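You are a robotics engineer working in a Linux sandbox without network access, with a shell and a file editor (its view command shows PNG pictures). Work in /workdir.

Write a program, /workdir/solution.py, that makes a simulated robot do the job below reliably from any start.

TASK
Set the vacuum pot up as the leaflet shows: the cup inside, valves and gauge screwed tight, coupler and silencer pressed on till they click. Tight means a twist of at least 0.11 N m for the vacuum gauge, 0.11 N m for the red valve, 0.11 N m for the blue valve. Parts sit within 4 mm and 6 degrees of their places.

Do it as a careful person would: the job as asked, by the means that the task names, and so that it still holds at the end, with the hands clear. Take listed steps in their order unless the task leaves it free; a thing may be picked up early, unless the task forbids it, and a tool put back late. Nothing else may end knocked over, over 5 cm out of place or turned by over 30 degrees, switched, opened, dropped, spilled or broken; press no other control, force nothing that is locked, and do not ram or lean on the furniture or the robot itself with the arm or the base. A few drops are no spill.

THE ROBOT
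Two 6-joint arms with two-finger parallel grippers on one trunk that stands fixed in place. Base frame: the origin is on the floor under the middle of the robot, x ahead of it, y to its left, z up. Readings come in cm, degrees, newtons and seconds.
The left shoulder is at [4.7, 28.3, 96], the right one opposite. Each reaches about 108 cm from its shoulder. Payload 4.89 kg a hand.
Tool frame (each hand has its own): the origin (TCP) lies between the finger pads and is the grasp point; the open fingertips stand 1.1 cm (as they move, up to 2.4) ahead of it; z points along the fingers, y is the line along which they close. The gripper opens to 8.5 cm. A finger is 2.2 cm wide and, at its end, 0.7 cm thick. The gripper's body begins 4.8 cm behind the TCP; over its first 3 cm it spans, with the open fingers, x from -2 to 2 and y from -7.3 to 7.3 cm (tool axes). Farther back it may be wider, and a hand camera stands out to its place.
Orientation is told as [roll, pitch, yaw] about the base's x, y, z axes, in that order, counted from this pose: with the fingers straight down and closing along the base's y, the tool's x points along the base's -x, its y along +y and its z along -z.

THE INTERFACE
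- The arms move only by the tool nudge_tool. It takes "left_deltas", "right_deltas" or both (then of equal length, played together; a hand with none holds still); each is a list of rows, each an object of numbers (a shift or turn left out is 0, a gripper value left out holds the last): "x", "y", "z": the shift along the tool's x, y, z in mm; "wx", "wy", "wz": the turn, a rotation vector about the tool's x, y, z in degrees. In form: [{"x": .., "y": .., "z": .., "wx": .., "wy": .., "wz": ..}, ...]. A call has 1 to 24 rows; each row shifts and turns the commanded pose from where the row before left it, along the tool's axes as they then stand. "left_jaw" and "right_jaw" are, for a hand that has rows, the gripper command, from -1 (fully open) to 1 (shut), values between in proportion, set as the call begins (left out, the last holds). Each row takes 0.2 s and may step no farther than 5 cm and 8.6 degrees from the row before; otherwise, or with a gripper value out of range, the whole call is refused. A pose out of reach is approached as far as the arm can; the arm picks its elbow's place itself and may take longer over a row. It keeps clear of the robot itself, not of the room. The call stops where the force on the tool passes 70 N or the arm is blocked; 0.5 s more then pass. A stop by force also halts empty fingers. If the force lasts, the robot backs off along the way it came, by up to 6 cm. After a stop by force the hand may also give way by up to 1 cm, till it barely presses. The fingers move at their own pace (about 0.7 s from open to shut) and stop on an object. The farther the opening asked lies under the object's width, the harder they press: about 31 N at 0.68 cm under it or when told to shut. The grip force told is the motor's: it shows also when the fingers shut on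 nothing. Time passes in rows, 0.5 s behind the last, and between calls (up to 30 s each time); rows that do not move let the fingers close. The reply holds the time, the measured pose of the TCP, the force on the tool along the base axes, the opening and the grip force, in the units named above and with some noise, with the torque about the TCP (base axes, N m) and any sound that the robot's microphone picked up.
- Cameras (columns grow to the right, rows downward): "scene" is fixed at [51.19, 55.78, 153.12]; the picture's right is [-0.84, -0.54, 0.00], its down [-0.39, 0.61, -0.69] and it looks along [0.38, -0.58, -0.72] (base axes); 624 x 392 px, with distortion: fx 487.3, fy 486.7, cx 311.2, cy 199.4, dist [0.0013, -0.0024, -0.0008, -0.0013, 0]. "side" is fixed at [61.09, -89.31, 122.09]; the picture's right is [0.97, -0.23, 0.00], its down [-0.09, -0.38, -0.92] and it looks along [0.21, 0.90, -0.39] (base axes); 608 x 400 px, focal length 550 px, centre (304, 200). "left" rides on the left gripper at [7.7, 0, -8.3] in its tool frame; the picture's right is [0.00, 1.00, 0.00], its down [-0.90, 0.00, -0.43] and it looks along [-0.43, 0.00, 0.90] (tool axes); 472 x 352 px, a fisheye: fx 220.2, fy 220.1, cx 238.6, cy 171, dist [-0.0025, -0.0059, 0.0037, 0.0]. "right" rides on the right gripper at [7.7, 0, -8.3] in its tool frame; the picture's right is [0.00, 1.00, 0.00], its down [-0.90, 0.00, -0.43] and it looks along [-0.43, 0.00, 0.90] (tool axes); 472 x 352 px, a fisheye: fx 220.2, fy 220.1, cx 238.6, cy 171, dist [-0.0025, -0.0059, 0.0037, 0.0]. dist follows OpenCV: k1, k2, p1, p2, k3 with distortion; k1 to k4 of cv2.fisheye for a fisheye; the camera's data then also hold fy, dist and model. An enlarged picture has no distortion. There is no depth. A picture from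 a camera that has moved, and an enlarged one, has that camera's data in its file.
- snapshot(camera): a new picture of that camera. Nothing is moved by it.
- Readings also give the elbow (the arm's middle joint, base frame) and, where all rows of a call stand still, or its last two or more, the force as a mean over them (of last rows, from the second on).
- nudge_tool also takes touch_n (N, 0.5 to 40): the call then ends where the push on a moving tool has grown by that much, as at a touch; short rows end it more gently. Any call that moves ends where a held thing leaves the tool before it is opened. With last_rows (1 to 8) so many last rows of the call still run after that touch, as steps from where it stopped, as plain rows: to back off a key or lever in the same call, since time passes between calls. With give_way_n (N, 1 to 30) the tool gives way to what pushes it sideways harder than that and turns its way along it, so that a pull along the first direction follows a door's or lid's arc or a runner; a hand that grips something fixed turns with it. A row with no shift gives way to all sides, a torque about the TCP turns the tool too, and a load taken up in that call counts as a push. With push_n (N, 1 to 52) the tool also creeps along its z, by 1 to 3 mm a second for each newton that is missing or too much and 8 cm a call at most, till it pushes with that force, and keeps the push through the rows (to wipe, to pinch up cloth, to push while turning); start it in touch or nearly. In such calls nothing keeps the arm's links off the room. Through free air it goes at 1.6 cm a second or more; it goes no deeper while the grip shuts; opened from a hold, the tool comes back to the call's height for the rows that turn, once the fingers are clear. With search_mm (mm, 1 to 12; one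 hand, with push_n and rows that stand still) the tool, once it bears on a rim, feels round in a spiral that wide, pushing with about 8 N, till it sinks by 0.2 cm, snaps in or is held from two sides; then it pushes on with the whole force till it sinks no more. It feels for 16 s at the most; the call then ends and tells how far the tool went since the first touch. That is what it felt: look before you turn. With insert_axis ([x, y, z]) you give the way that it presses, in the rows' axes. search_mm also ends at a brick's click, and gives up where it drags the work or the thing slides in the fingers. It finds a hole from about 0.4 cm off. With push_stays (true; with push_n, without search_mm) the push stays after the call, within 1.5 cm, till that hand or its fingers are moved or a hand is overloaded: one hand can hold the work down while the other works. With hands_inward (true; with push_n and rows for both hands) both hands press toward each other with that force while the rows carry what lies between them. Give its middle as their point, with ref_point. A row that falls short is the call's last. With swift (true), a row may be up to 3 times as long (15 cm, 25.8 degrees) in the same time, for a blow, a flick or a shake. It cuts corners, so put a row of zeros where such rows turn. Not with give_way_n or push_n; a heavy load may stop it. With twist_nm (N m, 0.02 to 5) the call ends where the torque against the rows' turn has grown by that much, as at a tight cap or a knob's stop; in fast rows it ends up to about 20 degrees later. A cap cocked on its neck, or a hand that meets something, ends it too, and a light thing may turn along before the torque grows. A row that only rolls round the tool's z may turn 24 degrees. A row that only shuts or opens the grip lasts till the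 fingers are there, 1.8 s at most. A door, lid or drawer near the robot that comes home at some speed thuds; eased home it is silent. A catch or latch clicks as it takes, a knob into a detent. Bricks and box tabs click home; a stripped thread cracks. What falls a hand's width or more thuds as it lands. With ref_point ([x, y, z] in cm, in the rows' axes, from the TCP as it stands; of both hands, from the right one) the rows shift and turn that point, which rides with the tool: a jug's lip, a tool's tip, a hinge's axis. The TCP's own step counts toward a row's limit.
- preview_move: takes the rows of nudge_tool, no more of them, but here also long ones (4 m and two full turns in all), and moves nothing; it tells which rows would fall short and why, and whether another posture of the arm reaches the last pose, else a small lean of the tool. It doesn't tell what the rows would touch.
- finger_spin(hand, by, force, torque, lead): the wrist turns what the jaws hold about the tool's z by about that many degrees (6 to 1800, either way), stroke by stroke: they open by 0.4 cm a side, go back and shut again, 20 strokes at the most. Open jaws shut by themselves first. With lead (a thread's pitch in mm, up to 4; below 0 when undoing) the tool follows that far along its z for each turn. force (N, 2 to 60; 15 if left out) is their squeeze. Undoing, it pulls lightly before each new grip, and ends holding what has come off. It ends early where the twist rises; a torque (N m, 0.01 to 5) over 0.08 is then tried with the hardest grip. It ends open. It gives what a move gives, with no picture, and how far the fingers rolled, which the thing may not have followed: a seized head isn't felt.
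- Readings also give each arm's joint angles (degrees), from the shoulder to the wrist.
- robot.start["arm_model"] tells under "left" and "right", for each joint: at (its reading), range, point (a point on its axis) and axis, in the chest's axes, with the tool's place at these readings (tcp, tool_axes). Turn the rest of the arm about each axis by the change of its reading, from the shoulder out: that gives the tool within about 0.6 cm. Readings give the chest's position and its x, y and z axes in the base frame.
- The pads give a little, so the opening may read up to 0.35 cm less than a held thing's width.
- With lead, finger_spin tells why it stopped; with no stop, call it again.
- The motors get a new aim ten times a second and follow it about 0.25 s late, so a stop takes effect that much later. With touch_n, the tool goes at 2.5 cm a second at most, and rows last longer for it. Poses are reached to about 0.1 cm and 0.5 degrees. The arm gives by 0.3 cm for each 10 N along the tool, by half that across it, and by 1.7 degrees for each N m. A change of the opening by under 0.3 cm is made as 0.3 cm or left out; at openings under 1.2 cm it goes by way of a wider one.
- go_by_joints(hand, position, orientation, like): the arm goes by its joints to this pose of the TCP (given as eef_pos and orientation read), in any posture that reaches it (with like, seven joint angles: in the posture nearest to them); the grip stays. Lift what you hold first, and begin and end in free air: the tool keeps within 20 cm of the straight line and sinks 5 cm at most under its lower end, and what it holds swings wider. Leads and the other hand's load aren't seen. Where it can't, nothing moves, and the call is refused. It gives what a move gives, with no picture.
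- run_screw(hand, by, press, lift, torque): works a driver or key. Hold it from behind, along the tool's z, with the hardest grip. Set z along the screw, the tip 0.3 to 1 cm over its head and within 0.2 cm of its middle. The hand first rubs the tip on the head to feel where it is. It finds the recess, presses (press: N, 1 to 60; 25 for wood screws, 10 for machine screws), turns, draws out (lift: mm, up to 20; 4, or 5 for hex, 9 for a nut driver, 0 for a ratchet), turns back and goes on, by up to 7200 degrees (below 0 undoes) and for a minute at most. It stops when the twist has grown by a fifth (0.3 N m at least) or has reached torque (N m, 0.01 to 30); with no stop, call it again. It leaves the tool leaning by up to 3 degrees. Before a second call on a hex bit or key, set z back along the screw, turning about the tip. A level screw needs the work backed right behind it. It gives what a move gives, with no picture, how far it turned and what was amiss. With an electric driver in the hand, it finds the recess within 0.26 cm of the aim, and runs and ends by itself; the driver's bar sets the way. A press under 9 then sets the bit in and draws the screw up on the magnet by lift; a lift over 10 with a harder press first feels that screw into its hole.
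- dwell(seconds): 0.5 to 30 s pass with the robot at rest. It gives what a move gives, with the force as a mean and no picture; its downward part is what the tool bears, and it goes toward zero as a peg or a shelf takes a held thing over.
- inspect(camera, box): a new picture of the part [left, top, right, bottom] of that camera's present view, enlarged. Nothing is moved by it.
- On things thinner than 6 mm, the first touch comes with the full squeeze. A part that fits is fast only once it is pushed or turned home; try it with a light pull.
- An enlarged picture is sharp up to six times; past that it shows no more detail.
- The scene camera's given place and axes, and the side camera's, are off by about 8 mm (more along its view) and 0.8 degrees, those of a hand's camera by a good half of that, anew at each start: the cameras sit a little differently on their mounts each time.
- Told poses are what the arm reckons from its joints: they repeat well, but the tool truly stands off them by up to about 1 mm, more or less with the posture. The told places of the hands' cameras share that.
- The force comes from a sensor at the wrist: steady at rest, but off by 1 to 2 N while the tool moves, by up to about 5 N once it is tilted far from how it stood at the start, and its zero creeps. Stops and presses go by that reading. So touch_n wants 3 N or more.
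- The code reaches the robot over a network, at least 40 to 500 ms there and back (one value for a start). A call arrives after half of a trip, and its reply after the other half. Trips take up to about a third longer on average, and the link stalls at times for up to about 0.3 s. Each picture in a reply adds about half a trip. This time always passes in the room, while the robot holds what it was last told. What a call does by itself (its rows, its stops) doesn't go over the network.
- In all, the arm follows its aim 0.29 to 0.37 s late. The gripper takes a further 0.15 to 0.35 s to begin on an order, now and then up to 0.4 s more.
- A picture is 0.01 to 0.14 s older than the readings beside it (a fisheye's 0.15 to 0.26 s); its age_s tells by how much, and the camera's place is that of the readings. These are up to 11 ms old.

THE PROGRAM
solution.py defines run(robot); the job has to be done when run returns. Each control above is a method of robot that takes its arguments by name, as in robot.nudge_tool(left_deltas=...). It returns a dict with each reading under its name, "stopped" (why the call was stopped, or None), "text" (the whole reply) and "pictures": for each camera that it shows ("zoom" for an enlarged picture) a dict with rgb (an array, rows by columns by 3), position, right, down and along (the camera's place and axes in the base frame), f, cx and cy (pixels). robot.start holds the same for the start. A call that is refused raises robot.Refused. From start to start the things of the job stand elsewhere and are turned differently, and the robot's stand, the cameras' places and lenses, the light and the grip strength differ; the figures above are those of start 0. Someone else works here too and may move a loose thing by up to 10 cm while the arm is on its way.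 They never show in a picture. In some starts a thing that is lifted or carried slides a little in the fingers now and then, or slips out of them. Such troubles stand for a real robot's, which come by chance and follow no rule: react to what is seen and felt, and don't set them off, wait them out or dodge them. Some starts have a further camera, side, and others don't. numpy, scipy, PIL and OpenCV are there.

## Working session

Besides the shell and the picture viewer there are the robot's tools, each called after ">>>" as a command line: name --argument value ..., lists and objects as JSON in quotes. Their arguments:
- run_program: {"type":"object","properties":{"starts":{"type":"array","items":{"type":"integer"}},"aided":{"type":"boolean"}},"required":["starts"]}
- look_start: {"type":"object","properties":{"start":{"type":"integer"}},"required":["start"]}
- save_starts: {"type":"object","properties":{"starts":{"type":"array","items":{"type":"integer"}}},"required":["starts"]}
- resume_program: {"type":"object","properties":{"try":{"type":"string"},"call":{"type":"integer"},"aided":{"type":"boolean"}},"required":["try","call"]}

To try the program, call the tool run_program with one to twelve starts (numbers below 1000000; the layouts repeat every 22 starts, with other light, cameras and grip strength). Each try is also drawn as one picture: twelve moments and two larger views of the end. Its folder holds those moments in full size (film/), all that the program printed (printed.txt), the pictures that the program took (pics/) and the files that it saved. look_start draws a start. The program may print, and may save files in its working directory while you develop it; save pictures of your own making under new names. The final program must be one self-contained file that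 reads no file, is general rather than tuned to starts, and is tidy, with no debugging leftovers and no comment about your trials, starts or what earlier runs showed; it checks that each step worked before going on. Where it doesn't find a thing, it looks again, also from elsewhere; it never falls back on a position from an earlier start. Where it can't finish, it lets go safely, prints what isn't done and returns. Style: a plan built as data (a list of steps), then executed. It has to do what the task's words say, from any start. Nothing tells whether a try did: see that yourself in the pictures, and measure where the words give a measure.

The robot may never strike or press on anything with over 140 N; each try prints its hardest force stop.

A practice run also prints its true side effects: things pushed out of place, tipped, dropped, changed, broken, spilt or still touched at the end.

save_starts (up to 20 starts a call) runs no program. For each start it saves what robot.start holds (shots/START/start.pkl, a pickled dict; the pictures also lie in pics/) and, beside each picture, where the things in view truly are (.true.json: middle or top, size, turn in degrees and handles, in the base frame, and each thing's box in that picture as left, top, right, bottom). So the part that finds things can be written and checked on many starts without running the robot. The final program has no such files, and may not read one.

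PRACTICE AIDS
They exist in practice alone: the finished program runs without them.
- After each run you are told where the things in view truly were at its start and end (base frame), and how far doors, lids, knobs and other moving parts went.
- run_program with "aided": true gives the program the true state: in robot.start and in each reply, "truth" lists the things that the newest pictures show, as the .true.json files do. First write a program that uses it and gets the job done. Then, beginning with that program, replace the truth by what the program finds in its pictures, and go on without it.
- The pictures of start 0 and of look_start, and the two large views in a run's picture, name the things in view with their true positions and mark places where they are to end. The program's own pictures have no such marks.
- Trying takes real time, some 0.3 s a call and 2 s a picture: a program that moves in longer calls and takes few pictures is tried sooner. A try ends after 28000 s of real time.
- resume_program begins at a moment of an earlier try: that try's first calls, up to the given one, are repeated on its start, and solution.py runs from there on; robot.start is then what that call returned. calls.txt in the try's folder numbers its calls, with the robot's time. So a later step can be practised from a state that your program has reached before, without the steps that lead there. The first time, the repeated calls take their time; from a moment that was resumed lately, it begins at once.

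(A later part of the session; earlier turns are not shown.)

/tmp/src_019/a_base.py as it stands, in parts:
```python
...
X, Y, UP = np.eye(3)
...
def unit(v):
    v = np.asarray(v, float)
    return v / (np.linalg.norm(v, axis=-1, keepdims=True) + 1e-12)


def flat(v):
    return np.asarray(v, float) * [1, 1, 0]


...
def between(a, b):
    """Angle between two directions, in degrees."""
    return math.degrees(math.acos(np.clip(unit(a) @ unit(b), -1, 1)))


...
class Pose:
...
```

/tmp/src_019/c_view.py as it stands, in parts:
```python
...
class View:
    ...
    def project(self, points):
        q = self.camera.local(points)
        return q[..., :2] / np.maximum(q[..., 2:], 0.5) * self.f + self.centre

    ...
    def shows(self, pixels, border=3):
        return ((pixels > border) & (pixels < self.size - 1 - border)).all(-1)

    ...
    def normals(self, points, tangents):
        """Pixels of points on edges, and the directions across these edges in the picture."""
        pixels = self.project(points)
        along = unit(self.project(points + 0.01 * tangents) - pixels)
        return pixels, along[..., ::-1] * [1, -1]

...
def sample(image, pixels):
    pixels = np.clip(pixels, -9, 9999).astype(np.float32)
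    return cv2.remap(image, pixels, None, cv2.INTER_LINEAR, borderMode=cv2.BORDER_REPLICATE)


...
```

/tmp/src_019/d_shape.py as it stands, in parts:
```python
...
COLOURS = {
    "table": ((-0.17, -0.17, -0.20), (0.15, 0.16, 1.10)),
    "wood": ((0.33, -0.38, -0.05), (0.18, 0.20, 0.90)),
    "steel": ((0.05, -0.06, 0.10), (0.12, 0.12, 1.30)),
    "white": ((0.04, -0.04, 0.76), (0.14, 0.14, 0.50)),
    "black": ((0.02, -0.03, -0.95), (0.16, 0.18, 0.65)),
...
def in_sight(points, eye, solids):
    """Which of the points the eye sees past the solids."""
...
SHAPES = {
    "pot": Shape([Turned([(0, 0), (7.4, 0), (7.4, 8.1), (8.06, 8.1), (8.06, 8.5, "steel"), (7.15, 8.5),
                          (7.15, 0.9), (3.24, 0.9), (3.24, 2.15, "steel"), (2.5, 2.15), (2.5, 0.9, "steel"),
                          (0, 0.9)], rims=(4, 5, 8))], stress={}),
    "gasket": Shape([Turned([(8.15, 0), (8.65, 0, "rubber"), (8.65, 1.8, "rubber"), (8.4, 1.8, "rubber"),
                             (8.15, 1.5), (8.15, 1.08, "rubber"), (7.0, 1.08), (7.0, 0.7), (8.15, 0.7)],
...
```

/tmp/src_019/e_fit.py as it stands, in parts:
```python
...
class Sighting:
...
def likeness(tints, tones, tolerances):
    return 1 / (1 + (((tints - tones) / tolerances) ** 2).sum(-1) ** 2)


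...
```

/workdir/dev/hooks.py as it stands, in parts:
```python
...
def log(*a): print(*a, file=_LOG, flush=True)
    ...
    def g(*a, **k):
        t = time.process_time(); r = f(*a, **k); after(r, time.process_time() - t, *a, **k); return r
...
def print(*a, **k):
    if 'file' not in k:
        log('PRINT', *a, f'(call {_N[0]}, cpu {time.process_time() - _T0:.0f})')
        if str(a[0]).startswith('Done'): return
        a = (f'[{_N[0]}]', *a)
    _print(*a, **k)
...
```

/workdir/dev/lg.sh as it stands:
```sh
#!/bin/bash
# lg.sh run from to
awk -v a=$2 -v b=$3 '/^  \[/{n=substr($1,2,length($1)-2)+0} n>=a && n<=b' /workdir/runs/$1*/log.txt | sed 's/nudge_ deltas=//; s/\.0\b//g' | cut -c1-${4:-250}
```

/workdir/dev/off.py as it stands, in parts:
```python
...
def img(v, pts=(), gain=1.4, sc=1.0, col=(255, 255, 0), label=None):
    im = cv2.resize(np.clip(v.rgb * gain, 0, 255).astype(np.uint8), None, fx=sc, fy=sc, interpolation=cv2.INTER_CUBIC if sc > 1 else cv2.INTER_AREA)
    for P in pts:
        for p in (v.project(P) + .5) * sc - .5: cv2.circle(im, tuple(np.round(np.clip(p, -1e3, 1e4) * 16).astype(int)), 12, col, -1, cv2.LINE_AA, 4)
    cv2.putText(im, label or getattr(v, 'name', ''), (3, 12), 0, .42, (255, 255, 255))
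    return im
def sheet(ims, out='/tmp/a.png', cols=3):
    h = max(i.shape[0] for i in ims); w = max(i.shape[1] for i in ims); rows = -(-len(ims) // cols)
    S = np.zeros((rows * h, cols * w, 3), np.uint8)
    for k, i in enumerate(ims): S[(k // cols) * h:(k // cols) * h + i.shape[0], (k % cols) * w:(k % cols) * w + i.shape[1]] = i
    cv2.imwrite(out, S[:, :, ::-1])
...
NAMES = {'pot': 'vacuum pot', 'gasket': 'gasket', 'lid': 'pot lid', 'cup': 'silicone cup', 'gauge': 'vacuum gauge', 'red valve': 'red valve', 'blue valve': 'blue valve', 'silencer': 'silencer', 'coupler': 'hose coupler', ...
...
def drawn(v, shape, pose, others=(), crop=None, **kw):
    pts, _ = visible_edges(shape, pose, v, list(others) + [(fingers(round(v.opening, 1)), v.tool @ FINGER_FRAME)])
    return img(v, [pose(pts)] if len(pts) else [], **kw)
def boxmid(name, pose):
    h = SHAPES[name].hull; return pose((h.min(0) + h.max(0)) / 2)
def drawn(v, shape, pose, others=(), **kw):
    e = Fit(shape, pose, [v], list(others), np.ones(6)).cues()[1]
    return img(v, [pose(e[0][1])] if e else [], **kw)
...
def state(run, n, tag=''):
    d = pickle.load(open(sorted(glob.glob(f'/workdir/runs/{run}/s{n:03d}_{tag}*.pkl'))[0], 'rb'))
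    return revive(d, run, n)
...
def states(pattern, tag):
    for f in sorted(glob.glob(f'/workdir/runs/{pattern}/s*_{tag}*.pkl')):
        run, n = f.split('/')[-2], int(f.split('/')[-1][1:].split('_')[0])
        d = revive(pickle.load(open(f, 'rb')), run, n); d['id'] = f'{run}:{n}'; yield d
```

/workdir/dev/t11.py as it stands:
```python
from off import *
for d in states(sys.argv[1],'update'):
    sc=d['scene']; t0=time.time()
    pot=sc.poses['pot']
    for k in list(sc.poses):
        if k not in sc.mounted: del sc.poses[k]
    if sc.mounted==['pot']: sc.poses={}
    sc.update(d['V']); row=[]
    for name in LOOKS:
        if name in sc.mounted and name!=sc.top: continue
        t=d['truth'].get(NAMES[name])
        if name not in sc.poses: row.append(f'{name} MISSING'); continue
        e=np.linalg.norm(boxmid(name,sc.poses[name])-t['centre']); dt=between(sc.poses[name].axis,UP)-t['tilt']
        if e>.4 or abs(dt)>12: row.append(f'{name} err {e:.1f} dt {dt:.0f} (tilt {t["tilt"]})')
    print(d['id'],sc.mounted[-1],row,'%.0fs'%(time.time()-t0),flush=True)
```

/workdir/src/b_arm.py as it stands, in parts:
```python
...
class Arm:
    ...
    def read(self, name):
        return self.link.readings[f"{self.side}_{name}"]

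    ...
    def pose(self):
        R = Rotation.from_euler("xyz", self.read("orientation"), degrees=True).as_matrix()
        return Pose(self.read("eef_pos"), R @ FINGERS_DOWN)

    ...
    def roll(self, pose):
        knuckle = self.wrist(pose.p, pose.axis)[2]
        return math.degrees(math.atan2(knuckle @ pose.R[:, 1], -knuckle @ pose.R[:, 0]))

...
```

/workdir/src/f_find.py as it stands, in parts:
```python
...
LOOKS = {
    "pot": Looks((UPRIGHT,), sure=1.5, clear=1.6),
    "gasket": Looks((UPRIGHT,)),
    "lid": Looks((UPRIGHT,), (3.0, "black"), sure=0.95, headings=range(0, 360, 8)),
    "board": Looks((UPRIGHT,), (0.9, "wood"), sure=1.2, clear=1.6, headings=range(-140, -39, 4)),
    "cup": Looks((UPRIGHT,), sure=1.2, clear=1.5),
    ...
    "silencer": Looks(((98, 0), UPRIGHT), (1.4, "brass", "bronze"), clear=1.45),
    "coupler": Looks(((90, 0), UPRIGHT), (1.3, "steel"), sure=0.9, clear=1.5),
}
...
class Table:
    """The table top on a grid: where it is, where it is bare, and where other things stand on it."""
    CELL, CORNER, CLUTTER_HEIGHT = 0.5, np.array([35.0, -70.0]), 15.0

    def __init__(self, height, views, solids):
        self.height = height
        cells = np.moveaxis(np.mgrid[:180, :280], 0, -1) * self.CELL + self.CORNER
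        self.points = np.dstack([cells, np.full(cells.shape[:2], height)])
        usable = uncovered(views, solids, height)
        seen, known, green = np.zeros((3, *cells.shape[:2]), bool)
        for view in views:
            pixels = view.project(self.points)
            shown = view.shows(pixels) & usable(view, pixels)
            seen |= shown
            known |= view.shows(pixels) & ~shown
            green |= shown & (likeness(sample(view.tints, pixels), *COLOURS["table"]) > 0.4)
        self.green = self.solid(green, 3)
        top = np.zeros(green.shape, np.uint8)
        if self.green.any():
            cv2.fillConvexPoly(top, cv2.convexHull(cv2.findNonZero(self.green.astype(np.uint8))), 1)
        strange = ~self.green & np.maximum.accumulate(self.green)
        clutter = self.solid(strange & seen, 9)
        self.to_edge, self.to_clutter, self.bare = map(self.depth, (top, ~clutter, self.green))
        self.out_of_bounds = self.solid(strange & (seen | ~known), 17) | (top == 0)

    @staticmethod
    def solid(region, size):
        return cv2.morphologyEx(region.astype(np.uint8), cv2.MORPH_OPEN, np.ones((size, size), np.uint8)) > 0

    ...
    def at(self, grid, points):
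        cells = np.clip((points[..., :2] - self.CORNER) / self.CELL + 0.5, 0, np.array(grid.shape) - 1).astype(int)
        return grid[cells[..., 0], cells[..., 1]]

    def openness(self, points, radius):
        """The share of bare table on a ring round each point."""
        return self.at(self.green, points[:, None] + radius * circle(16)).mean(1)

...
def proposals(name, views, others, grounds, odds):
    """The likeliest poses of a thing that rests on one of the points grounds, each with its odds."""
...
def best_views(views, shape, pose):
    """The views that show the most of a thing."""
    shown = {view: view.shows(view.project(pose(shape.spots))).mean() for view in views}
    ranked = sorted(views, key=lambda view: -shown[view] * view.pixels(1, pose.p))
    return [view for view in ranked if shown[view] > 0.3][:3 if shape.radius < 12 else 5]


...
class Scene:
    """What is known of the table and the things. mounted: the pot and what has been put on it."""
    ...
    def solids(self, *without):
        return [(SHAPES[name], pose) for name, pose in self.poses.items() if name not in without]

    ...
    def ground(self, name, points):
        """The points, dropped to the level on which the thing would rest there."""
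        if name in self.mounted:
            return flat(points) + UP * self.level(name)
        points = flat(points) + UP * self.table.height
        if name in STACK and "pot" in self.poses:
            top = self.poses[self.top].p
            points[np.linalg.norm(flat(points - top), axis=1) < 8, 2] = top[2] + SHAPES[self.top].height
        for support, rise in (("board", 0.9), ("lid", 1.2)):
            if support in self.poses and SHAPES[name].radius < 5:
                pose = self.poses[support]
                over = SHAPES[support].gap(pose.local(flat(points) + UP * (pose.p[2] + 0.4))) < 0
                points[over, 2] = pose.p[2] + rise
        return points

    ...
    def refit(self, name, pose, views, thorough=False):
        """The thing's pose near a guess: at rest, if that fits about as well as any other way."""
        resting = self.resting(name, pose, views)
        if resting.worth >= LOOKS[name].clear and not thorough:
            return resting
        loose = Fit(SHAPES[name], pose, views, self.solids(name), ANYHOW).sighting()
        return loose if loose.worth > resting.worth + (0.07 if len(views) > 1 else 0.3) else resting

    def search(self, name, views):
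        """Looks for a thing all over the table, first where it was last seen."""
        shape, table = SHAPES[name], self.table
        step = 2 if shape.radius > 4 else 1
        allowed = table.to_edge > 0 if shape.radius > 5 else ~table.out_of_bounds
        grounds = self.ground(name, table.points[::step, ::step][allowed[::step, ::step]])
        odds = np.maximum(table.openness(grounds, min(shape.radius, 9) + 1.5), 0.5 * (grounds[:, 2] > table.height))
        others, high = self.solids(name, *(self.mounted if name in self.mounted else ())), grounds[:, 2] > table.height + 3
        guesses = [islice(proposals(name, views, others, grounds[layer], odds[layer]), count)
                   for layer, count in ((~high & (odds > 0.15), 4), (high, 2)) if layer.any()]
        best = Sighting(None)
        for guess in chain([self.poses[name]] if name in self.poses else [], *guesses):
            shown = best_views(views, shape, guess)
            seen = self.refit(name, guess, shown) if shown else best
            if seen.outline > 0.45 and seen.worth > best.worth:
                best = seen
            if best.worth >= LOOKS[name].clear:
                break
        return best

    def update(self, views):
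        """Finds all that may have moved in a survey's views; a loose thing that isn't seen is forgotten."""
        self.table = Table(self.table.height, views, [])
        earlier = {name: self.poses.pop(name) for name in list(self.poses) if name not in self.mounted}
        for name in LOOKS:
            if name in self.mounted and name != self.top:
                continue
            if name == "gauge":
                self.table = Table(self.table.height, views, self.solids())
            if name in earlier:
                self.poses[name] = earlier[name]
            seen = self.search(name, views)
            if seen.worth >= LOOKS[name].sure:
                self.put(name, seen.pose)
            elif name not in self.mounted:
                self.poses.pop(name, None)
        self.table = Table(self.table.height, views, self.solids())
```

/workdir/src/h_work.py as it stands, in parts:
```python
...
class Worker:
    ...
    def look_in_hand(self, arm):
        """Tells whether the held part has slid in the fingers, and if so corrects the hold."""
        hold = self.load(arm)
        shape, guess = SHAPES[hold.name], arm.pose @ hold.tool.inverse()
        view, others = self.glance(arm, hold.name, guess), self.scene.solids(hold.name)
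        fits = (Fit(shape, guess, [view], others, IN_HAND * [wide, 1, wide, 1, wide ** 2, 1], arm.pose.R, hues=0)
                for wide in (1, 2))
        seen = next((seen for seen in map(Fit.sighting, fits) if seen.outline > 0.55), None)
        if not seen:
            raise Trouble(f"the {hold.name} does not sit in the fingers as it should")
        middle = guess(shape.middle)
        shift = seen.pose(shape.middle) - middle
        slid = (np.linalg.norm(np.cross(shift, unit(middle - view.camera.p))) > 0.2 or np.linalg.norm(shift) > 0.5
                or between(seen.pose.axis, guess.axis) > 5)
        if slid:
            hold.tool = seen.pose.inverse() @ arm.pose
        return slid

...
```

```bash
cd /workdir/dev; cat > x.py <<'EOF'
from off import *
ims=[]
for run,n in (('019_start0',174),('019_start1',42),('019_start1',203),('019_start4',537)):
    d=state(run,n,'update'); sc=d['scene']; t=d['truth']['vacuum gauge']; c=np.array(t['centre']); sc.poses.pop('gauge',None)
    print(run,n,c,t['tilt'])
    R=Scene.refit
    def rf(s,name,g,vs,**k):
        r=R(s,name,g,vs,**k); print('   guess',boxmid(name,g).round(1),'t%d'%between(g.axis,UP),'->',boxmid(name,r.pose).round(1),'t%d'%between(r.pose.axis,UP),'%.2f+%.2f'%(r.colour,r.outline),len(vs)); return r
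    Scene.refit=rf; sc.search('gauge',d['V']); Scene.refit=R
    for v in best_views(d['V'],SHAPES['gauge'],Pose(c-2.7*UP))[:3]:
        p=v.project(c).astype(int); im=np.pad(np.clip(v.rgb*1.3,0,255).astype(np.uint8),((90,90),(90,90),(0,0)))[p[1]:p[1]+180,p[0]:p[0]+180]; ims.append(cv2.resize(im,(220,220)))
    while len(ims)%3: ims.append(np.zeros((220,220,3),np.uint8))
sheet(ims,cols=6)
EOF
export OMP_NUM_THREADS=1; python3 x.py
```

```text
019_start0 174 [76.9  2.4 77.6] 0
   guess [77.   2.5 76.7] t0 -> [77.3  2.4 76.7] t0 0.71+0.59 3
   guess [110.2  35.1  75.9] t68 -> [111.1  34.6  75.9] t67 0.83+0.50 2
   guess [110.   45.4  75.9] t68 -> [110.9  45.3  75.9] t67 0.82+0.45 2
   guess [110.   37.9  75.9] t68 -> [110.8  37.2  75.9] t67 0.78+0.45 2
   guess [ 96.5 -16.5  86.9] t0 -> [ 96.8 -17.1  86.9] t0 0.17+0.27 2
   guess [ 99.7 -17.2  86.1] t68 -> [100.5 -17.9  86.9] t98 0.28+0.43 2
019_start1 42 [70.9 10.6 75.9] 68
   guess [112.2  40.   75.9] t68 -> [112.   40.4  75.9] t68 0.79+0.45 2
   guess [110.4  42.   75.9] t68 -> [110.4  41.6  75.8] t56 0.72+0.40 2
   guess [110.5  38.1  75.9] t68 -> [110.9  38.7  75.9] t67 0.63+0.32 2
   guess [113.   42.9  75.9] t68 -> [113.2  42.1  76.5] t89 0.76+0.24 1
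019_start1 203 [70.9 10.6 75.9] 68
   guess [109.8  19.5  76.5] t89 -> [109.4  19.7  76.5] t90 0.83+0.37 2
   guess [109.5  39.1  75.9] t68 -> [110.4  39.2  75.9] t67 0.67+0.49 2
   guess [104.   19.   76.7] t0 -> [104.   19.2  76.7] t0 0.64+0.28 2
   guess [107.2  27.1  75.9] t68 -> [108.1  27.   75.9] t67 0.72+0.34 3
   guess [94.  28.5 86.8] t0 -> [95.  27.6 86.9] t0 0.51+0.22 1
   guess [94.  34.5 86.8] t0 -> [95.2 34.5 86.9] t0 0.27+0.09 2
019_start4 537 [74.1 -2.4 76.7] 180
   guess [102.   35.5  76.7] t0 -> [101.7  35.9  76.7] t0 0.64+0.34 2
   guess [101.5  57.   76.7] t0 -> [101.6  56.9  76.7] t0 0.61+0.26 1
   guess [101.5 -20.5  76.7] t0 -> [101.6 -20.3  76.7] t0 0.53+0.26 2
   guess [101.5 -12.   76.7] t0 -> [101.4 -12.3  76.7] t0 0.53+0.24 3
   guess [83.8 14.2 86.6] t89 -> [83.  15.2 86.1] t112 0.22+0.27 3
```

View /tmp/a.png

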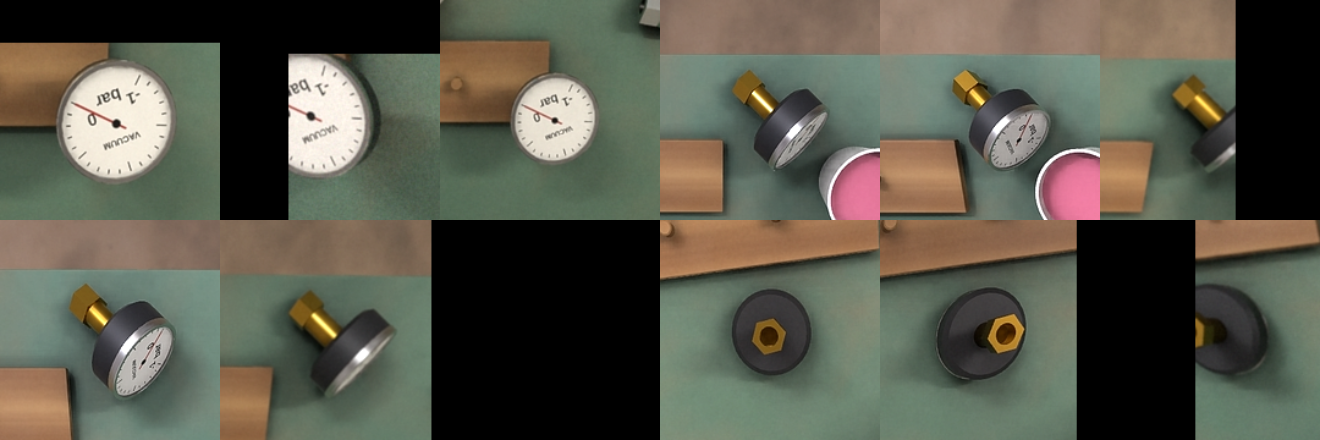

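```bash
cd /workdir/dev; cat > x.py <<'EOF'
from off import *
ims=[]
for run,n in (('019_start0',174),('019_start1',42),('019_start4',537)):
    d=state(run,n,'update'); sc=d['scene']; t=Table(74.,d['V'],sc.solids('gauge','red valve','blue valve','coupler','silencer'))
    acc=np.zeros((180,280,3)); cnt=np.zeros((180,280,1))
    for v in d['V']:
        p=v.project(t.points); s=v.shows(p)[...,None]; acc+=s*sample(v.rgb,p); cnt+=s
    a=np.clip(acc/np.maximum(cnt,1)*1.3,0,255).astype(np.uint8)
    b=np.zeros((180,280,3),np.uint8); b[t.green]=(0,140,0); b[t.out_of_bounds]+=np.uint8((120,0,0)); b[cnt[...,0]==0]+=np.uint8((0,0,120))
    ims+=[cv2.resize(x[::-1,::-1],None,fx=1.7,fy=1.7) for x in (a,b)]
sheet(ims,cols=2)
EOF
export OMP_NUM_THREADS=1; python3 x.py
```

```text
(no output)
```

View /tmp/a.png

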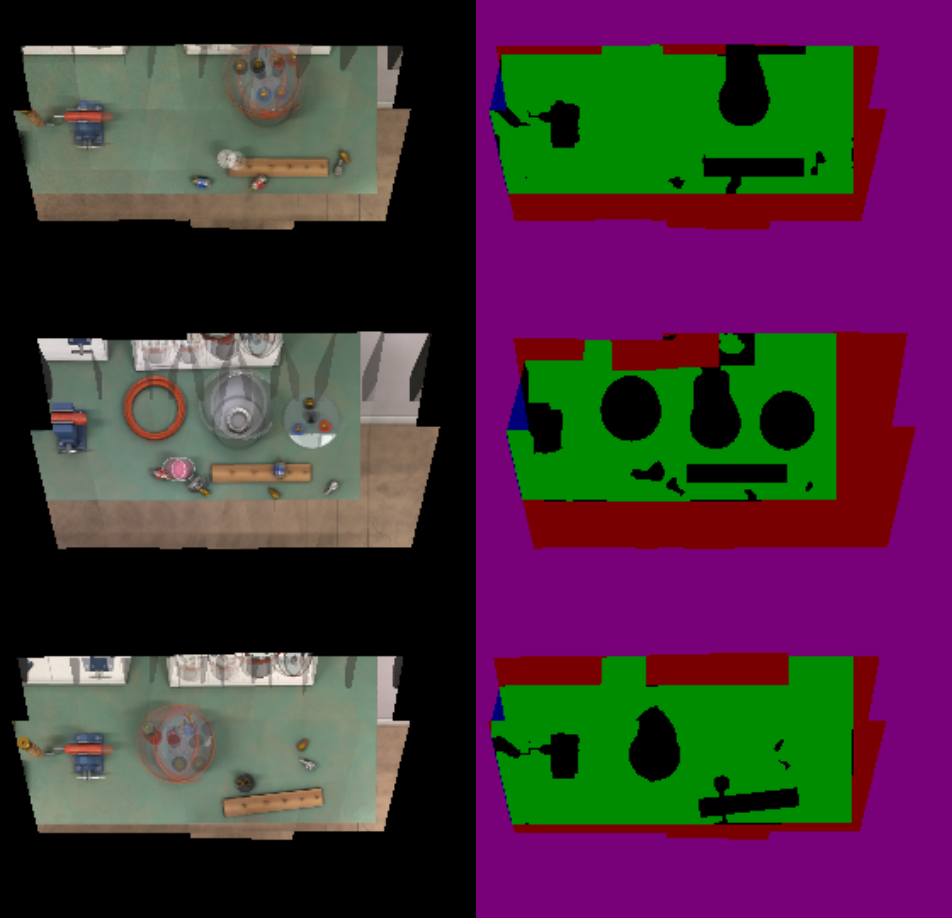

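```bash
cd /workdir && python3 - <<'EOF'
def sub(f, a, b, n=1):
    s = open('src/'+f).read(); assert s.count(a) >= 1, (f, a); assert n != 1 or s.count(a) == 1, (f, a, s.count(a)); open('src/'+f, 'w').write(s.replace(a, b))
F='f_find.py'
sub(F, '''        for view in views:
            pixels = view.project(self.points)
            shown = view.shows(pixels) & usable(view, pixels)
            seen |= shown
            known |= view.shows(pixels) & ~shown
            green |= shown & (likeness(sample(view.tints, pixels), *COLOURS["table"]) > 0.4)
''', '''        hidden = []
        for view in views:
            pixels = view.project(self.points)
            shown = view.shows(pixels) & usable(view, pixels)
            bare = likeness(sample(view.tints, pixels), *COLOURS["table"]) > 0.4
            seen |= shown
            known |= view.shows(pixels) & ~shown
            green |= shown & bare
            hidden.append(shown & ~bare)
''')
sub(F, '''        strange = ~self.green & np.maximum.accumulate(self.green)
        clutter = self.solid(strange & seen, 9)
        self.to_edge, self.to_clutter, self.bare = map(self.depth, (top, ~clutter, self.green))
        self.out_of_bounds = self.solid(strange & (seen | ~known), 17) | (top == 0)
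''', '''        past_edge = np.maximum.accumulate(self.green)
        clutter = self.solid(past_edge & ~self.green & seen, 9)
        self.to_edge, self.to_clutter, self.bare = map(self.depth, (top, ~clutter, self.green))
        self.out_of_bounds = top == 0
        for cells in hidden:
            backdrop = self.solid(past_edge & (cells | ~self.green & (seen | ~known)), 17)
            self.out_of_bounds |= backdrop | np.roll(backdrop, -8, 0)
''')
sub(F, '''            if name == "gauge":
''', '''            if name in ("cup", "gauge"):
''')
sub(F, "UP * (pose.p[2] + 0.4))) < 0\n", "UP * (pose.p[2] + 0.4))) < 0.4\n")
sub(F, "seen.outline > 0.45", "seen.outline > 0.5")
EOF
cd dev; export OMP_NUM_THREADS=1; (timeout 400 python3 t11.py '019_start[01]' > /tmp/o1 2>&1 & timeout 400 python3 t11.py '019_start[54]' > /tmp/o2 2>&1; wait); cat /tmp/o1 /tmp/o2 | grep -v '\[\]' | cut -c1-200; cat /tmp/o1 /tmp/o2 | wc -l
```

```text
019_start1:261 red valve ['gauge MISSING'] 21s
019_start4:239 gasket ['coupler err 1.8 dt -83 (tilt 90)'] 36s
019_start4:302 gasket ['coupler err 1.6 dt -85 (tilt 90)'] 24s
019_start4:505 red valve ['coupler err 1.8 dt -84 (tilt 90)'] 32s
019_start4:537 red valve ['coupler err 1.6 dt -85 (tilt 90)'] 25s
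019_start4:679 red valve ['gauge err 0.4 dt -0 (tilt 180)'] 11s
019_start4:739 red valve ['coupler err 1.6 dt -85 (tilt 90)'] 15s
019_start4:779 red valve ['gauge err 0.4 dt -0 (tilt 180)'] 13s
019_start4:839 red valve ['coupler err 1.6 dt -85 (tilt 90)'] 24s
45
```

```bash
cd /workdir/dev; cat > sr.py <<'EOF'
from off import *
ims=[]
for a in sys.argv[1:]:
    run,n,name=a.split(':'); n=int(n)
    d=state(run,n,'update'); sc=d['scene']; t=d['truth'][NAMES[name]]; c=np.array(t['centre']); sc.poses.pop(name,None); sc.table=Table(sc.table.height,d['V'],sc.solids(*[k for k in LOOKS if SHAPES[k].radius<4.1 and k not in sc.mounted and k!='cup']))
    print(run,n,c,t['tilt'],'oob',sc.table.at(sc.table.out_of_bounds,c))
    R=Scene.refit
    def rf(s,name,g,vs,**k):
        r=R(s,name,g,vs,**k); print('   guess',boxmid(name,g).round(1),'t%d'%between(g.axis,UP),'->',boxmid(name,r.pose).round(1),'t%d'%between(r.pose.axis,UP),'%.2f+%.2f'%(r.colour,r.outline),len(vs)); return r
    Scene.refit=rf; s=sc.search(name,d['V']); Scene.refit=R
    for v in best_views(d['V'],SHAPES[name],Pose(c-SHAPES[name].middle))[:3]:
        r=int(v.pixels(SHAPES[name].radius+2,c)); full=drawn(v,SHAPES[name],s.pose) if s.pose else img(v)
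        p=v.project(c).astype(int); im=np.pad(full,((r,r),(r,r),(0,0)))[max(p[1],0):p[1]+2*r,max(p[0],0):p[0]+2*r]; ims.append(cv2.resize(im,(220,220)))
    while len(ims)%3: ims.append(np.zeros((220,220,3),np.uint8))
sheet(ims,cols=6)
EOF
export OMP_NUM_THREADS=1; python3 sr.py 019_start1:261:gauge 019_start4:239:coupler 019_start4:302:coupler 019_start4:201:coupler
```

```text
019_start1 261 [70.9 10.6 75.9] 68 oob False
   guess [113.2  40.   75.9] t68 -> [112.6  40.   75.9] t68 0.80+0.42 1
   guess [111.7  42.2  75.9] t68 -> [111.9  41.9  75.9] t68 0.77+0.42 1
   guess [110.9  48.5  76.5] t89 -> [111.   48.2  75.9] t67 0.63+0.43 1
   guess [110.7  39.6  75.9] t68 -> [110.9  39.3  75.9] t67 0.74+0.36 1
   guess [93.  37.  86.9] t0 -> [92.7 37.3 86.8] t0 0.49+0.35 1
   guess [95.4 31.  86.1] t68 -> [95.1 30.9 85.7] t61 0.49+0.33 1
019_start4 239 [ 79.7 -20.6  75. ] 90 oob False
   guess [ 80.  -20.7  75. ] t89 -> [ 80.  -20.5  75. ] t89 0.77+0.59 3
   guess [ 79.5 -21.5  76.2] t0 -> [ 79.2 -21.7  76.2] t6 0.74+0.72 3
   guess [ 79.5 -22.4  75. ] t89 -> [ 79.3 -21.8  75. ] t164 0.71+0.64 3
   guess [ 78.7 -22.   75. ] t89 -> [ 79.3 -21.8  75. ] t30 0.71+0.75 3
019_start4 302 [ 79.7 -20.6  75. ] 90 oob False
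   guess [ 80.  -20.7  75. ] t89 -> [ 79.9 -20.6  75. ] t90 0.78+0.67 3
   guess [ 79.5 -21.5  76.2] t0 -> [ 79.4 -21.4  76.2] t4 0.74+0.75 3
   guess [ 78.7 -22.   75. ] t89 -> [ 78.7 -22.   75. ] t90 0.63+0.43 3
   guess [ 79.5 -22.4  75. ] t89 -> [ 79.2 -22.1  74.5] t138 0.68+0.49 3
019_start4 201 [ 79.7 -20.6  75. ] 90 oob False
   guess [ 80.  -20.7  75. ] t89 -> [ 79.9 -20.6  75. ] t89 0.74+0.75 3
   guess [ 79.  -21.5  76.2] t0 -> [ 79.1 -21.3  76.2] t20 0.72+0.69 3
   guess [ 78.7 -22.   75. ] t89 -> [ 79.1 -21.9  75.3] t34 0.73+0.70 3
   guess [ 79.5 -22.   75. ] t89 -> [ 79.2 -22.1  74.9] t122 0.64+0.49 3
```

View /tmp/a.png

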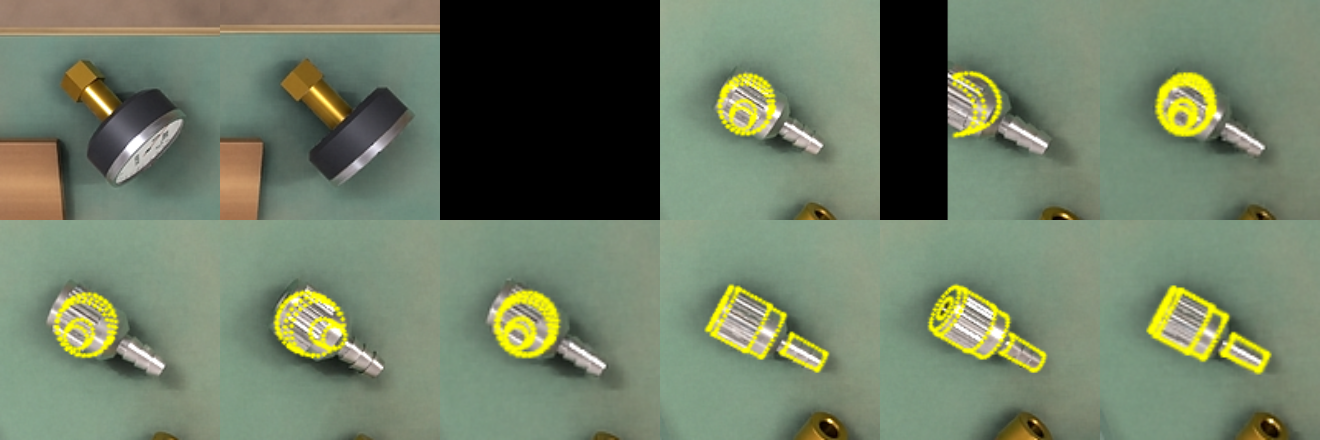

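```bash
cd /workdir && python3 - <<'EOF'
def sub(f, a, b, n=1):
    s = open('src/'+f).read(); assert s.count(a) >= 1, (f, a); assert n != 1 or s.count(a) == 1, (f, a, s.count(a)); open('src/'+f, 'w').write(s.replace(a, b))
def between(f, a, b, new):
    s = open('src/'+f).read(); i = s.index(a); j = s.index(b, i); open('src/'+f, 'w').write(s[:i] + new + s[j:])
F='f_find.py'
sub(F, "        self.out_of_bounds = top == 0\n", "        self.out_of_bounds = (top == 0) | (cells[..., 0] > self.FARTHEST)\n")
sub(F, "        for cells in hidden:\n            backdrop = self.solid(past_edge & (cells | ", "        for region in hidden:\n            backdrop = self.solid(past_edge & (region | ")
sub(F, "    CELL, CORNER, CLUTTER_HEIGHT = 0.5, np.array([35.0, -70.0]), 15.0\n", "    CELL, CORNER, FARTHEST, CLUTTER_HEIGHT = 0.5, np.array([35.0, -70.0]), 105.0, 15.0\n")
sub(F, "sure=0.9, clear=1.5)", "sure=0.9, clear=1.6)")
between(F, '    def search(self', '    def update(self', '''    def guesses(self, name, views, within):
        """Likely poses of a thing: where it was last seen, then on the table, then on top of the pot."""
        shape, table, step = SHAPES[name], self.table, 2 if SHAPES[name].radius > 4 else 1
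        allowed = table.to_edge > 0 if shape.radius > 5 else ~table.out_of_bounds
        if name in self.poses:
            yield self.poses[name]
            allowed &= np.linalg.norm(flat(table.points - self.poses[name](shape.middle)), axis=2) < within
        grounds = self.ground(name, table.points[::step, ::step][allowed[::step, ::step]])
        odds = np.maximum(table.openness(grounds, min(shape.radius, 9) + 1.5), 0.5 * (grounds[:, 2] > table.height))
        others = self.solids(name, *(self.mounted if name in self.mounted else ()))
        high = grounds[:, 2] > table.height + 3
        for layer, count in ((~high & (odds > 0.15), 4), (high, 2)):
            if layer.any():
                yield from islice(proposals(name, views, others, grounds[layer], odds[layer]), count)

    def search(self, name, views, within=math.inf):
        """The best sighting of a thing. Of two that fit about as well, the one that takes up more room wins."""
        shape, found = SHAPES[name], [(-math.inf, Sighting(None))]
        for guess in self.guesses(name, views, within):
            shown = best_views(views, shape, guess)
            seen = self.refit(name, guess, shown, thorough=within < math.inf) if shown else Sighting(None)
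            if seen.outline > 0.5:
                footprint = cv2.contourArea(cv2.convexHull(np.float32(seen.pose(shape.hull)[:, :2])))
                found.append((seen.worth + 0.3 * math.log(footprint), seen))
            if seen.worth >= LOOKS[name].clear:
                break
        return max(found, key=lambda pair: pair[0])[1]

''')
EOF
cd dev; cat > t12.py <<'EOF'
from off import *
for d in states(sys.argv[1],'examine'):
    name=d['name']; sc=d['scene']
    if name in sc.mounted or SHAPES[name].radius>5: continue
    t=d['truth'][NAMES[name]]; c=np.array(t['centre']); t0=time.time()
    a=sc.refit(name,d['guess'],d['V'],thorough=True); t1=time.time(); sc.poses[name]=d['guess']
    b=sc.search(name,d['V'],2.5)
    f=lambda s:'none' if s.pose is None else 'e%.2f dt%3.0f %.2f+%.2f'%(np.linalg.norm(boxmid(name,s.pose)-c),between(s.pose.axis,UP)-t['tilt'],s.colour,s.outline)
    print(d['id'][4:].ljust(11),name[:6].ljust(6),'t%3d'%t['tilt'],'guess e%.1f'%np.linalg.norm(boxmid(name,d['guess'])-c),'|',f(a),'|',f(b) if f(a)!=f(b) else '=','%.0f/%.0fs'%(t1-t0,time.time()-t1),flush=True)
EOF
export OMP_NUM_THREADS=1; (timeout 500 python3 t12.py '019_start[01]' > /tmp/o1 2>&1 & timeout 500 python3 t12.py '019_start[54]' > /tmp/o2 2>&1; wait); cat /tmp/o1 /tmp/o2 | cut -c1-200
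```

```text
start0:51   cup    t  0 guess e0.1 | e0.15 dt  0 0.82+0.85 | = 1/1s
start0:201  red va t100 guess e0.2 | e0.16 dt -0 0.63+0.77 | = 2/2s
start0:244  blue v t 90 guess e0.1 | e0.16 dt  0 0.54+0.81 | = 2/1s
start0:294  gauge  t  0 guess e0.1 | e0.22 dt  0 0.59+0.96 | = 2/2s
start0:340  red va t 90 guess e0.2 | e0.18 dt  0 0.60+0.76 | = 2/2s
start0:393  couple t 90 guess e0.2 | e0.19 dt  0 0.55+0.86 | = 1/6s
start0:393  silenc t 98 guess e0.2 | e0.11 dt  0 0.81+0.87 | = 1/1s
start0:438  couple t 91 guess e0.2 | e0.19 dt -1 0.52+0.80 | = 1/6s
start0:438  silenc t 98 guess e0.2 | e0.17 dt -1 0.77+0.86 | = 1/1s
start0:483  couple t 91 guess e0.2 | e0.14 dt -1 0.58+0.66 | = 1/5s
start0:533  silenc t 98 guess e0.2 | e0.17 dt -0 0.80+0.89 | = 1/1s
start0:595  couple t 91 guess e0.1 | e0.11 dt -1 0.57+0.70 | = 1/6s
start1:53   cup    t  0 guess e0.0 | e0.21 dt  0 0.80+0.85 | = 1/1s
start1:53   red va t 90 guess e0.1 | e0.51 dt -0 0.66+0.62 | = 2/2s
start1:167  blue v t 90 guess e0.2 | e0.15 dt  0 0.57+0.77 | = 2/1s
start1:167  silenc t 98 guess e0.2 | e0.19 dt -0 0.83+0.88 | = 1/1s
start1:211  red va t 90 guess e0.1 | e0.06 dt  1 0.58+0.80 | = 2/1s
start1:285  blue v t 90 guess e0.2 | e0.19 dt  0 0.64+0.77 | = 1/1s
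start1:343  gauge  t 68 guess e0.1 | e0.11 dt -0 0.36+0.78 | = 1/6s
start1:390  blue v t 90 guess e0.3 | e0.09 dt  0 0.66+0.80 | = 1/1s
start1:438  silenc t 98 guess e0.3 | e0.12 dt -0 0.77+0.83 | = 1/1s
start4:51   cup    t  0 guess e0.1 | e0.15 dt  0 0.89+0.85 | = 1/1s
start4:362  blue v t 90 guess e0.2 | e0.19 dt  0 0.60+0.86 | = 2/2s
start4:437  red va t 90 guess e0.1 | e0.16 dt  0 0.63+0.78 | = 2/2s
start4:514  gauge  t  0 guess e0.2 | e0.16 dt  0 0.64+0.94 | = 2/1s
start5:51   cup    t  0 guess e0.1 | e0.08 dt  0 0.90+0.84 | = 1/1s
start5:83   cup    t  0 guess e0.1 | e0.11 dt  0 0.94+0.85 | = 1/1s
start5:193  red va t 76 guess e0.2 | e0.05 dt  0 0.53+0.81 | = 2/2s
start5:237  blue v t 90 guess e0.1 | e0.11 dt  0 0.66+0.78 | = 2/1s
start5:288  gauge  t  0 guess e0.1 | e0.15 dt  0 0.69+0.98 | = 2/2s
start5:414  gauge  t 66 guess e106.1 | e107.82 dt -5 0.32+0.12 | none 2/4s
```

```bash
cd /workdir/dev; cat > x.py <<'EOF'
from off import *
import collections
R=collections.defaultdict(list)
for d in states('019*','examine'):
    name=d['name']; t=d['truth'][NAMES[name]]; sh=SHAPES[name]
    if np.linalg.norm(boxmid(name,d['found'])-t['centre'])>.3: continue
    for v in d['V']:
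        p=d['found']; P=p(sh.spots); N=sh.normals@p.R.T
        ok=(N@unit(v.camera.p-p.p)>.3)&v.shows(v.project(P))&in_sight(p(sh.spots+.05*sh.normals),v.camera.p,[(sh,p),v.fingers]+d['scene'].solids(name))
        T=sample(v.tints,v.project(P)[None])[0]
        for col,(tone,tol) in COLOURS.items():
            k=ok&(sh.tones==tone).all(1)
            if k.sum()>5: R[name,col].append(np.r_[np.median(T[k],0),likeness(T[k],tone,tol).mean()])
for (name,col),v in sorted(R.items()):
    v=np.array(v); print(name.ljust(10),col.ljust(7),len(v),'tone',np.array(COLOURS[col][0]).round(2),'p5',np.percentile(v[:,:3],5,0).round(2),'p95',np.percentile(v[:,:3],95,0).round(2),'like %.2f min %.2f'%(v[:,3].mean(),v[:,3].min()))
EOF
export OMP_NUM_THREADS=1; python3 x.py; grep -v '^  \[' ../runs/019_start5/log.txt | sed -n '/vacuum gauge\|gauge/p;/TROUBLE/p' | cut -c1-170 | tail -22 | head -16
```

```text
blue valve blue    46 tone [-0.4   0.59 -0.2 ] p5 [-0.42  0.58 -0.8 ] p95 [-0.31  0.66 -0.26] like 0.85 min 0.67
blue valve brass   42 tone [ 0.28 -1.1  -0.3 ] p5 [ 0.24 -1.07 -0.56] p95 [ 0.32 -0.94 -0.24] like 0.83 min 0.41
blue valve steel   46 tone [ 0.05 -0.06  0.1 ] p5 [ 0.02 -0.15 -0.74] p95 [0.24 0.02 0.02] like 0.31 min 0.02
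coupler    steel   10 tone [ 0.05 -0.06  0.1 ] p5 [-0.01 -0.13 -0.53] p95 [ 0.1  -0.06 -0.18] like 0.57 min 0.48
cup        pink    18 tone [0.64 0.16 0.35] p5 [ 0.59  0.15 -0.12] p95 [0.65 0.17 0.19] like 0.86 min 0.73
gasket     rubber  32 tone [ 0.81 -0.43 -0.15] p5 [ 0.77 -0.46 -0.47] p95 [ 0.83 -0.4  -0.27] like 0.90 min 0.78
gauge      black   16 tone [ 0.02 -0.03 -0.95] p5 [-0.07 -0.14 -1.49] p95 [ 0.12  0.   -0.88] like 0.66 min 0.28
gauge      brass   16 tone [ 0.28 -1.1  -0.3 ] p5 [ 0.1  -1.31 -1.44] p95 [ 0.58 -0.89 -0.46] like 0.27 min 0.09
gauge      white   15 tone [ 0.04 -0.04  0.76] p5 [ 0.02 -0.06  0.24] p95 [ 0.05 -0.03  0.56] like 0.69 min 0.14
lid        black   128 tone [ 0.02 -0.03 -0.95] p5 [ 0.01 -0.02 -1.14] p95 [ 0.06  0.01 -0.74] like 0.81 min 0.57
lid        blue    128 tone [-0.4   0.59 -0.2 ] p5 [-0.43  0.49 -0.65] p95 [-0.24  0.63 -0.24] like 0.85 min 0.58
lid        brass   128 tone [ 0.28 -1.1  -0.3 ] p5 [ 0.26 -1.08 -0.78] p95 [ 0.4  -0.45 -0.21] like 0.65 min 0.00
lid        red     128 tone [ 1.12 -0.14 -0.2 ] p5 [ 0.9  -0.15 -0.67] p95 [ 1.2  -0.08 -0.28] like 0.80 min 0.36
pot        steel   18 tone [ 0.05 -0.06  0.1 ] p5 [ 0.02 -0.02 -0.06] p95 [ 0.07 -0.    0.17] like 0.95 min 0.85
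red valve  brass   40 tone [ 0.28 -1.1  -0.3 ] p5 [ 0.25 -1.09 -0.63] p95 [ 0.32 -0.91 -0.22] like 0.85 min 0.55
red valve  red     42 tone [ 1.12 -0.14 -0.2 ] p5 [ 1.04 -0.28 -0.88] p95 [ 1.35 -0.11 -0.28] like 0.72 min 0.43
red valve  steel   42 tone [ 0.05 -0.06  0.1 ] p5 [ 0.04 -0.23 -0.8 ] p95 [ 0.5  -0.05 -0.03] like 0.31 min 0.03
silencer   brass   14 tone [ 0.28 -1.1  -0.3 ] p5 [ 0.27 -1.2  -0.88] p95 [ 0.48 -1.01 -0.4 ] like 0.68 min 0.26
silencer   bronze  14 tone [ 0.42 -0.68 -0.38] p5 [ 0.39 -0.71 -0.71] p95 [ 0.43 -0.65 -0.47] like 0.85 min 0.75
PLAN gauge left cost 0.57 chord 1.8 w 5.0 open 6.2 tilt 34/35 roll 103/6 slack 8.3/22.6 room 0.53/1.42 [-0.71 -0.25  5.18] to [88.63 43.75 84.97] 2s
EXAMINE gauge [97.17 43.07 87.87] t61 ERR [62.17 19.17 85.97] dt-5 0.32+0.08 moved 1.72 v412 v414
TROUBLE the gauge is not where it was @ locate<seat<run<run<<module><_run_code
TROUBLE the gauge is not where it was @ locate<seat<run<run<<module><_run_code
PRINT Trouble with the gauge tight on the black stud: the gauge is not where it was. (call 414, cpu 237)
SEARCH gauge [111.12  45.12  75.88] t68 ERR [76.12 21.22 73.98] dt2 0.74+0.53 8s
PLAN gauge NONE 0s
PLAN gauge NONE 0s
TROUBLE the gauge can't be taken where it lies @ plan<set_aside<make_room<seat<run<run
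TROUBLE the gauge can't be taken where it lies @ plan<set_aside<make_room<seat<run<run
TROUBLE the gauge can't be taken where it lies @ make_room<seat<run<run<<module><_run_code
TROUBLE the gauge can't be taken where it lies @ make_room<seat<run<run<<module><_run_code
PRINT Trouble with the gauge tight on the black stud: the gauge can't be taken where it lies. (call 433, cpu 250)
SEARCH gauge [110.91  46.19  75.88] t68 ERR [75.91 22.29 73.98] dt2 0.60+0.48 10s
PLAN gauge NONE 0s
PLAN gauge NONE 0s
```

```bash
cd /workdir; dev/lg.sh 019_start5 286 312 260; grep -n "thud" runs/019_start5/log.txt | cut -c1-300
```

```text
  [287] 719.5 L nudge_ left=12 [69.62, 12.72, 87.62] [-0.3, -14.4, -25] F [0.1, 0.3, 0.1] M [-0.06, 0.08, 0.03] w 8.53 0 | 
EXAMINE gauge [73.22 11.01 77.74] t0 ERR [0.02 0.01 0.14] dt0 0.69+0.84 moved 0.17 v286 v288
PLAN gauge left cost 0.05 chord 1.8 w 5 open 6.2 tilt 0/0 roll -14/10 slack 18.3/7.8 room 0.57/1.45 [0.   0.   4.92] to [88.7  43.7  84.92] 1s
  [289] 724.1 L nudge_ left=1 jaw=-0.46 [69.62, 12.73, 87.62] [-0.3, -14.4, -25.1] F [-0.1, 0.6, 0.1] M [-0.11, 0.05, 0.01] w 6.21 0 | 
  [290] 726.1 L nudge_ left=6 [73.23, 11.02, 83.92] [0.4, 0.3, 0] F [-0.5, 0.5, 0.5] M [-0.12, -0.02, 0.02] w 6.21 0.1 | 
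CONFIRM gauge [73.21 11.03 77.76] t0 ERR [0.01 0.03 0.16] dt0 v291
  [292] 728.3 L nudge_ left=3 [73.24, 11.02, 82.48] [-0.1, 0, 0] F [-0.2, -0.1, 0.4] M [-0.02, 0.01, 0.02] w 6.21 0 | 
  [293] 730.7 L nudge_ left=8 touch_n=5 [73.27, 11.01, 79.89] [0.4, 0.3, 0] F [0, 0.4, 0.4] M [-0.08, 0.03, 0.04] w 6.21 0 | 
  [294] 732.8 L nudge_ left=1 jaw=1 [73.27, 11.01, 79.91] [0.4, 0.3, 0] F [-0.1, 0.4, 0.5] M [-0.07, 0.01, 0.03] w 4.97 37.9 | 
  [295] 734 L nudge_ left=2 [73.27, 11.01, 79.91] [0.4, 0.3, 0] F [0, -0.2, 0.3] M [0.01, 0.04, 0.02] w 4.97 38.4 | 
  [296] 735.8 L nudge_ left=5 [73.26, 11.02, 82.35] [0.4, 0.3, 0] F [-0.7, 0.2, -0.9] M [-0.05, -0.07, 0.02] w 4.97 37.6 | 
  [297] 741.4 L nudge_ left=23 [88.73, 43.65, 92.3] [0, -0.5, 0] F [-0.3, 0.6, 0.4] M [-0.12, 0, 0.03] w 4.97 37.4 | 
CONFIRM lid [87.86 39.28 84.71] t0 ERR [-0.04 -0.02  0.01] dt0 v298
INHAND 1.62 before gauge [88.75 43.65 90.15] t1 ERR [0.05 0.05 0.15] dt-0 | after gauge [88.64 43.72 88.65] t13 ERR [-0.06  0.12 -1.35] dt12 v299
  [300] 745.4 L nudge_ left=4 [87.85, 43.67, 93.67] [0.2, -13.6, 0.3] F [0, 0.3, -0.4] M [-0.08, 0.08, 0.01] w 4.97 36.7 | 
INHAND 0.69 before gauge [88.59 43.76 90.09] t0 ERR [ 0.19  0.06 -1.31] dt-14 | after gauge [88.67 43.84 89.56] t9 ERR [ 0.27  0.14 -1.84] dt-5 v301
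  [302] 747.7 L nudge_ left=4 [87.32, 43.42, 94.05] [1.2, -22, 0] F [0, 0.7, -0.6] M [-0.11, 0.09, 0] w 4.97 37.1 | 
INHAND 0.00 before gauge [88.73 43.66 90.11] t0 ERR [ 0.53  0.26 -1.79] dt-22 | after gauge [88.73 43.66 90.11] t0 ERR [ 0.53  0.26 -1.79] dt-22 v303
  [304] 750 L nudge_ left=4 [87.3, 43.46, 92.81] [1.5, -22.5, -0.1] F [-0.1, 0.8, -1.1] M [-0.14, 0.06, 0.01] w 4.97 37.1 | 
  [305] 752.6 L nudge_ left=9 touch_n=4 [87.26, 43.53, 90.96] [1.2, -22, 0] F [-0.7, 0.7, -0.5] M [-0.13, 0, 0.02] w 4.97 37.3 | 
  [306] 754.4 L nudge_ left=5 [87.26, 43.56, 93.93] [1.2, -22, 0] F [0, 0.6, -1] M [-0.11, 0.08, 0] w 4.97 36.9 | 
  [307] 755.8 L nudge_ left=3 [87.17, 43.49, 94] [1.2, -22, 0] F [-0.4, 0.6, -0.9] M [-0.12, 0.02, 0.01] w 4.97 37.2 | 
CONFIRM lid [87.87 39.28 84.7 ] t0 ERR [-0.03 -0.02 -0.  ] dt0 v308
INHAND 0.00 before gauge [88.58 43.73 90.06] t0 ERR [ 0.58  0.23 -1.84] dt-22 | after gauge [88.58 43.73 90.06] t0 ERR [ 0.58  0.23 -1.84] dt-22 v309
  [310] 759.9 L nudge_ left=4 [87.34, 43.5, 92.88] [1.3, -22, 0] F [-0.7, 0.3, -0.2] M [-0.06, 0.02, 0.03] w 4.97 37.3 | 
  [311] 762.7 L nudge_ left=10 touch_n=4 [87.39, 43.41, 91.04] [1.5, -22.5, -0.1] F [-0.7, 0.7, -0.5] M [-0.12, 0.01, 0.01] w 4.97 37.3 | 
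  [312] 764.7 L nudge_ left=5 [87.43, 43.36, 94.01] [1.7, -22.9, -0.1] F [-0.2, 0.5, -0.8] M [-0.09, 0.06, 0] w 4.97 37.1 | 
316:  [326] 790.4 L nudge_ left=5 [69.06, 10.6, 84.71] [2.1, -31.3, -0.7] F [-0.5, 0.2, -0.3] M [-0.04, 0.0, 0.02] w 6.24 0.2 | heard: thud
```

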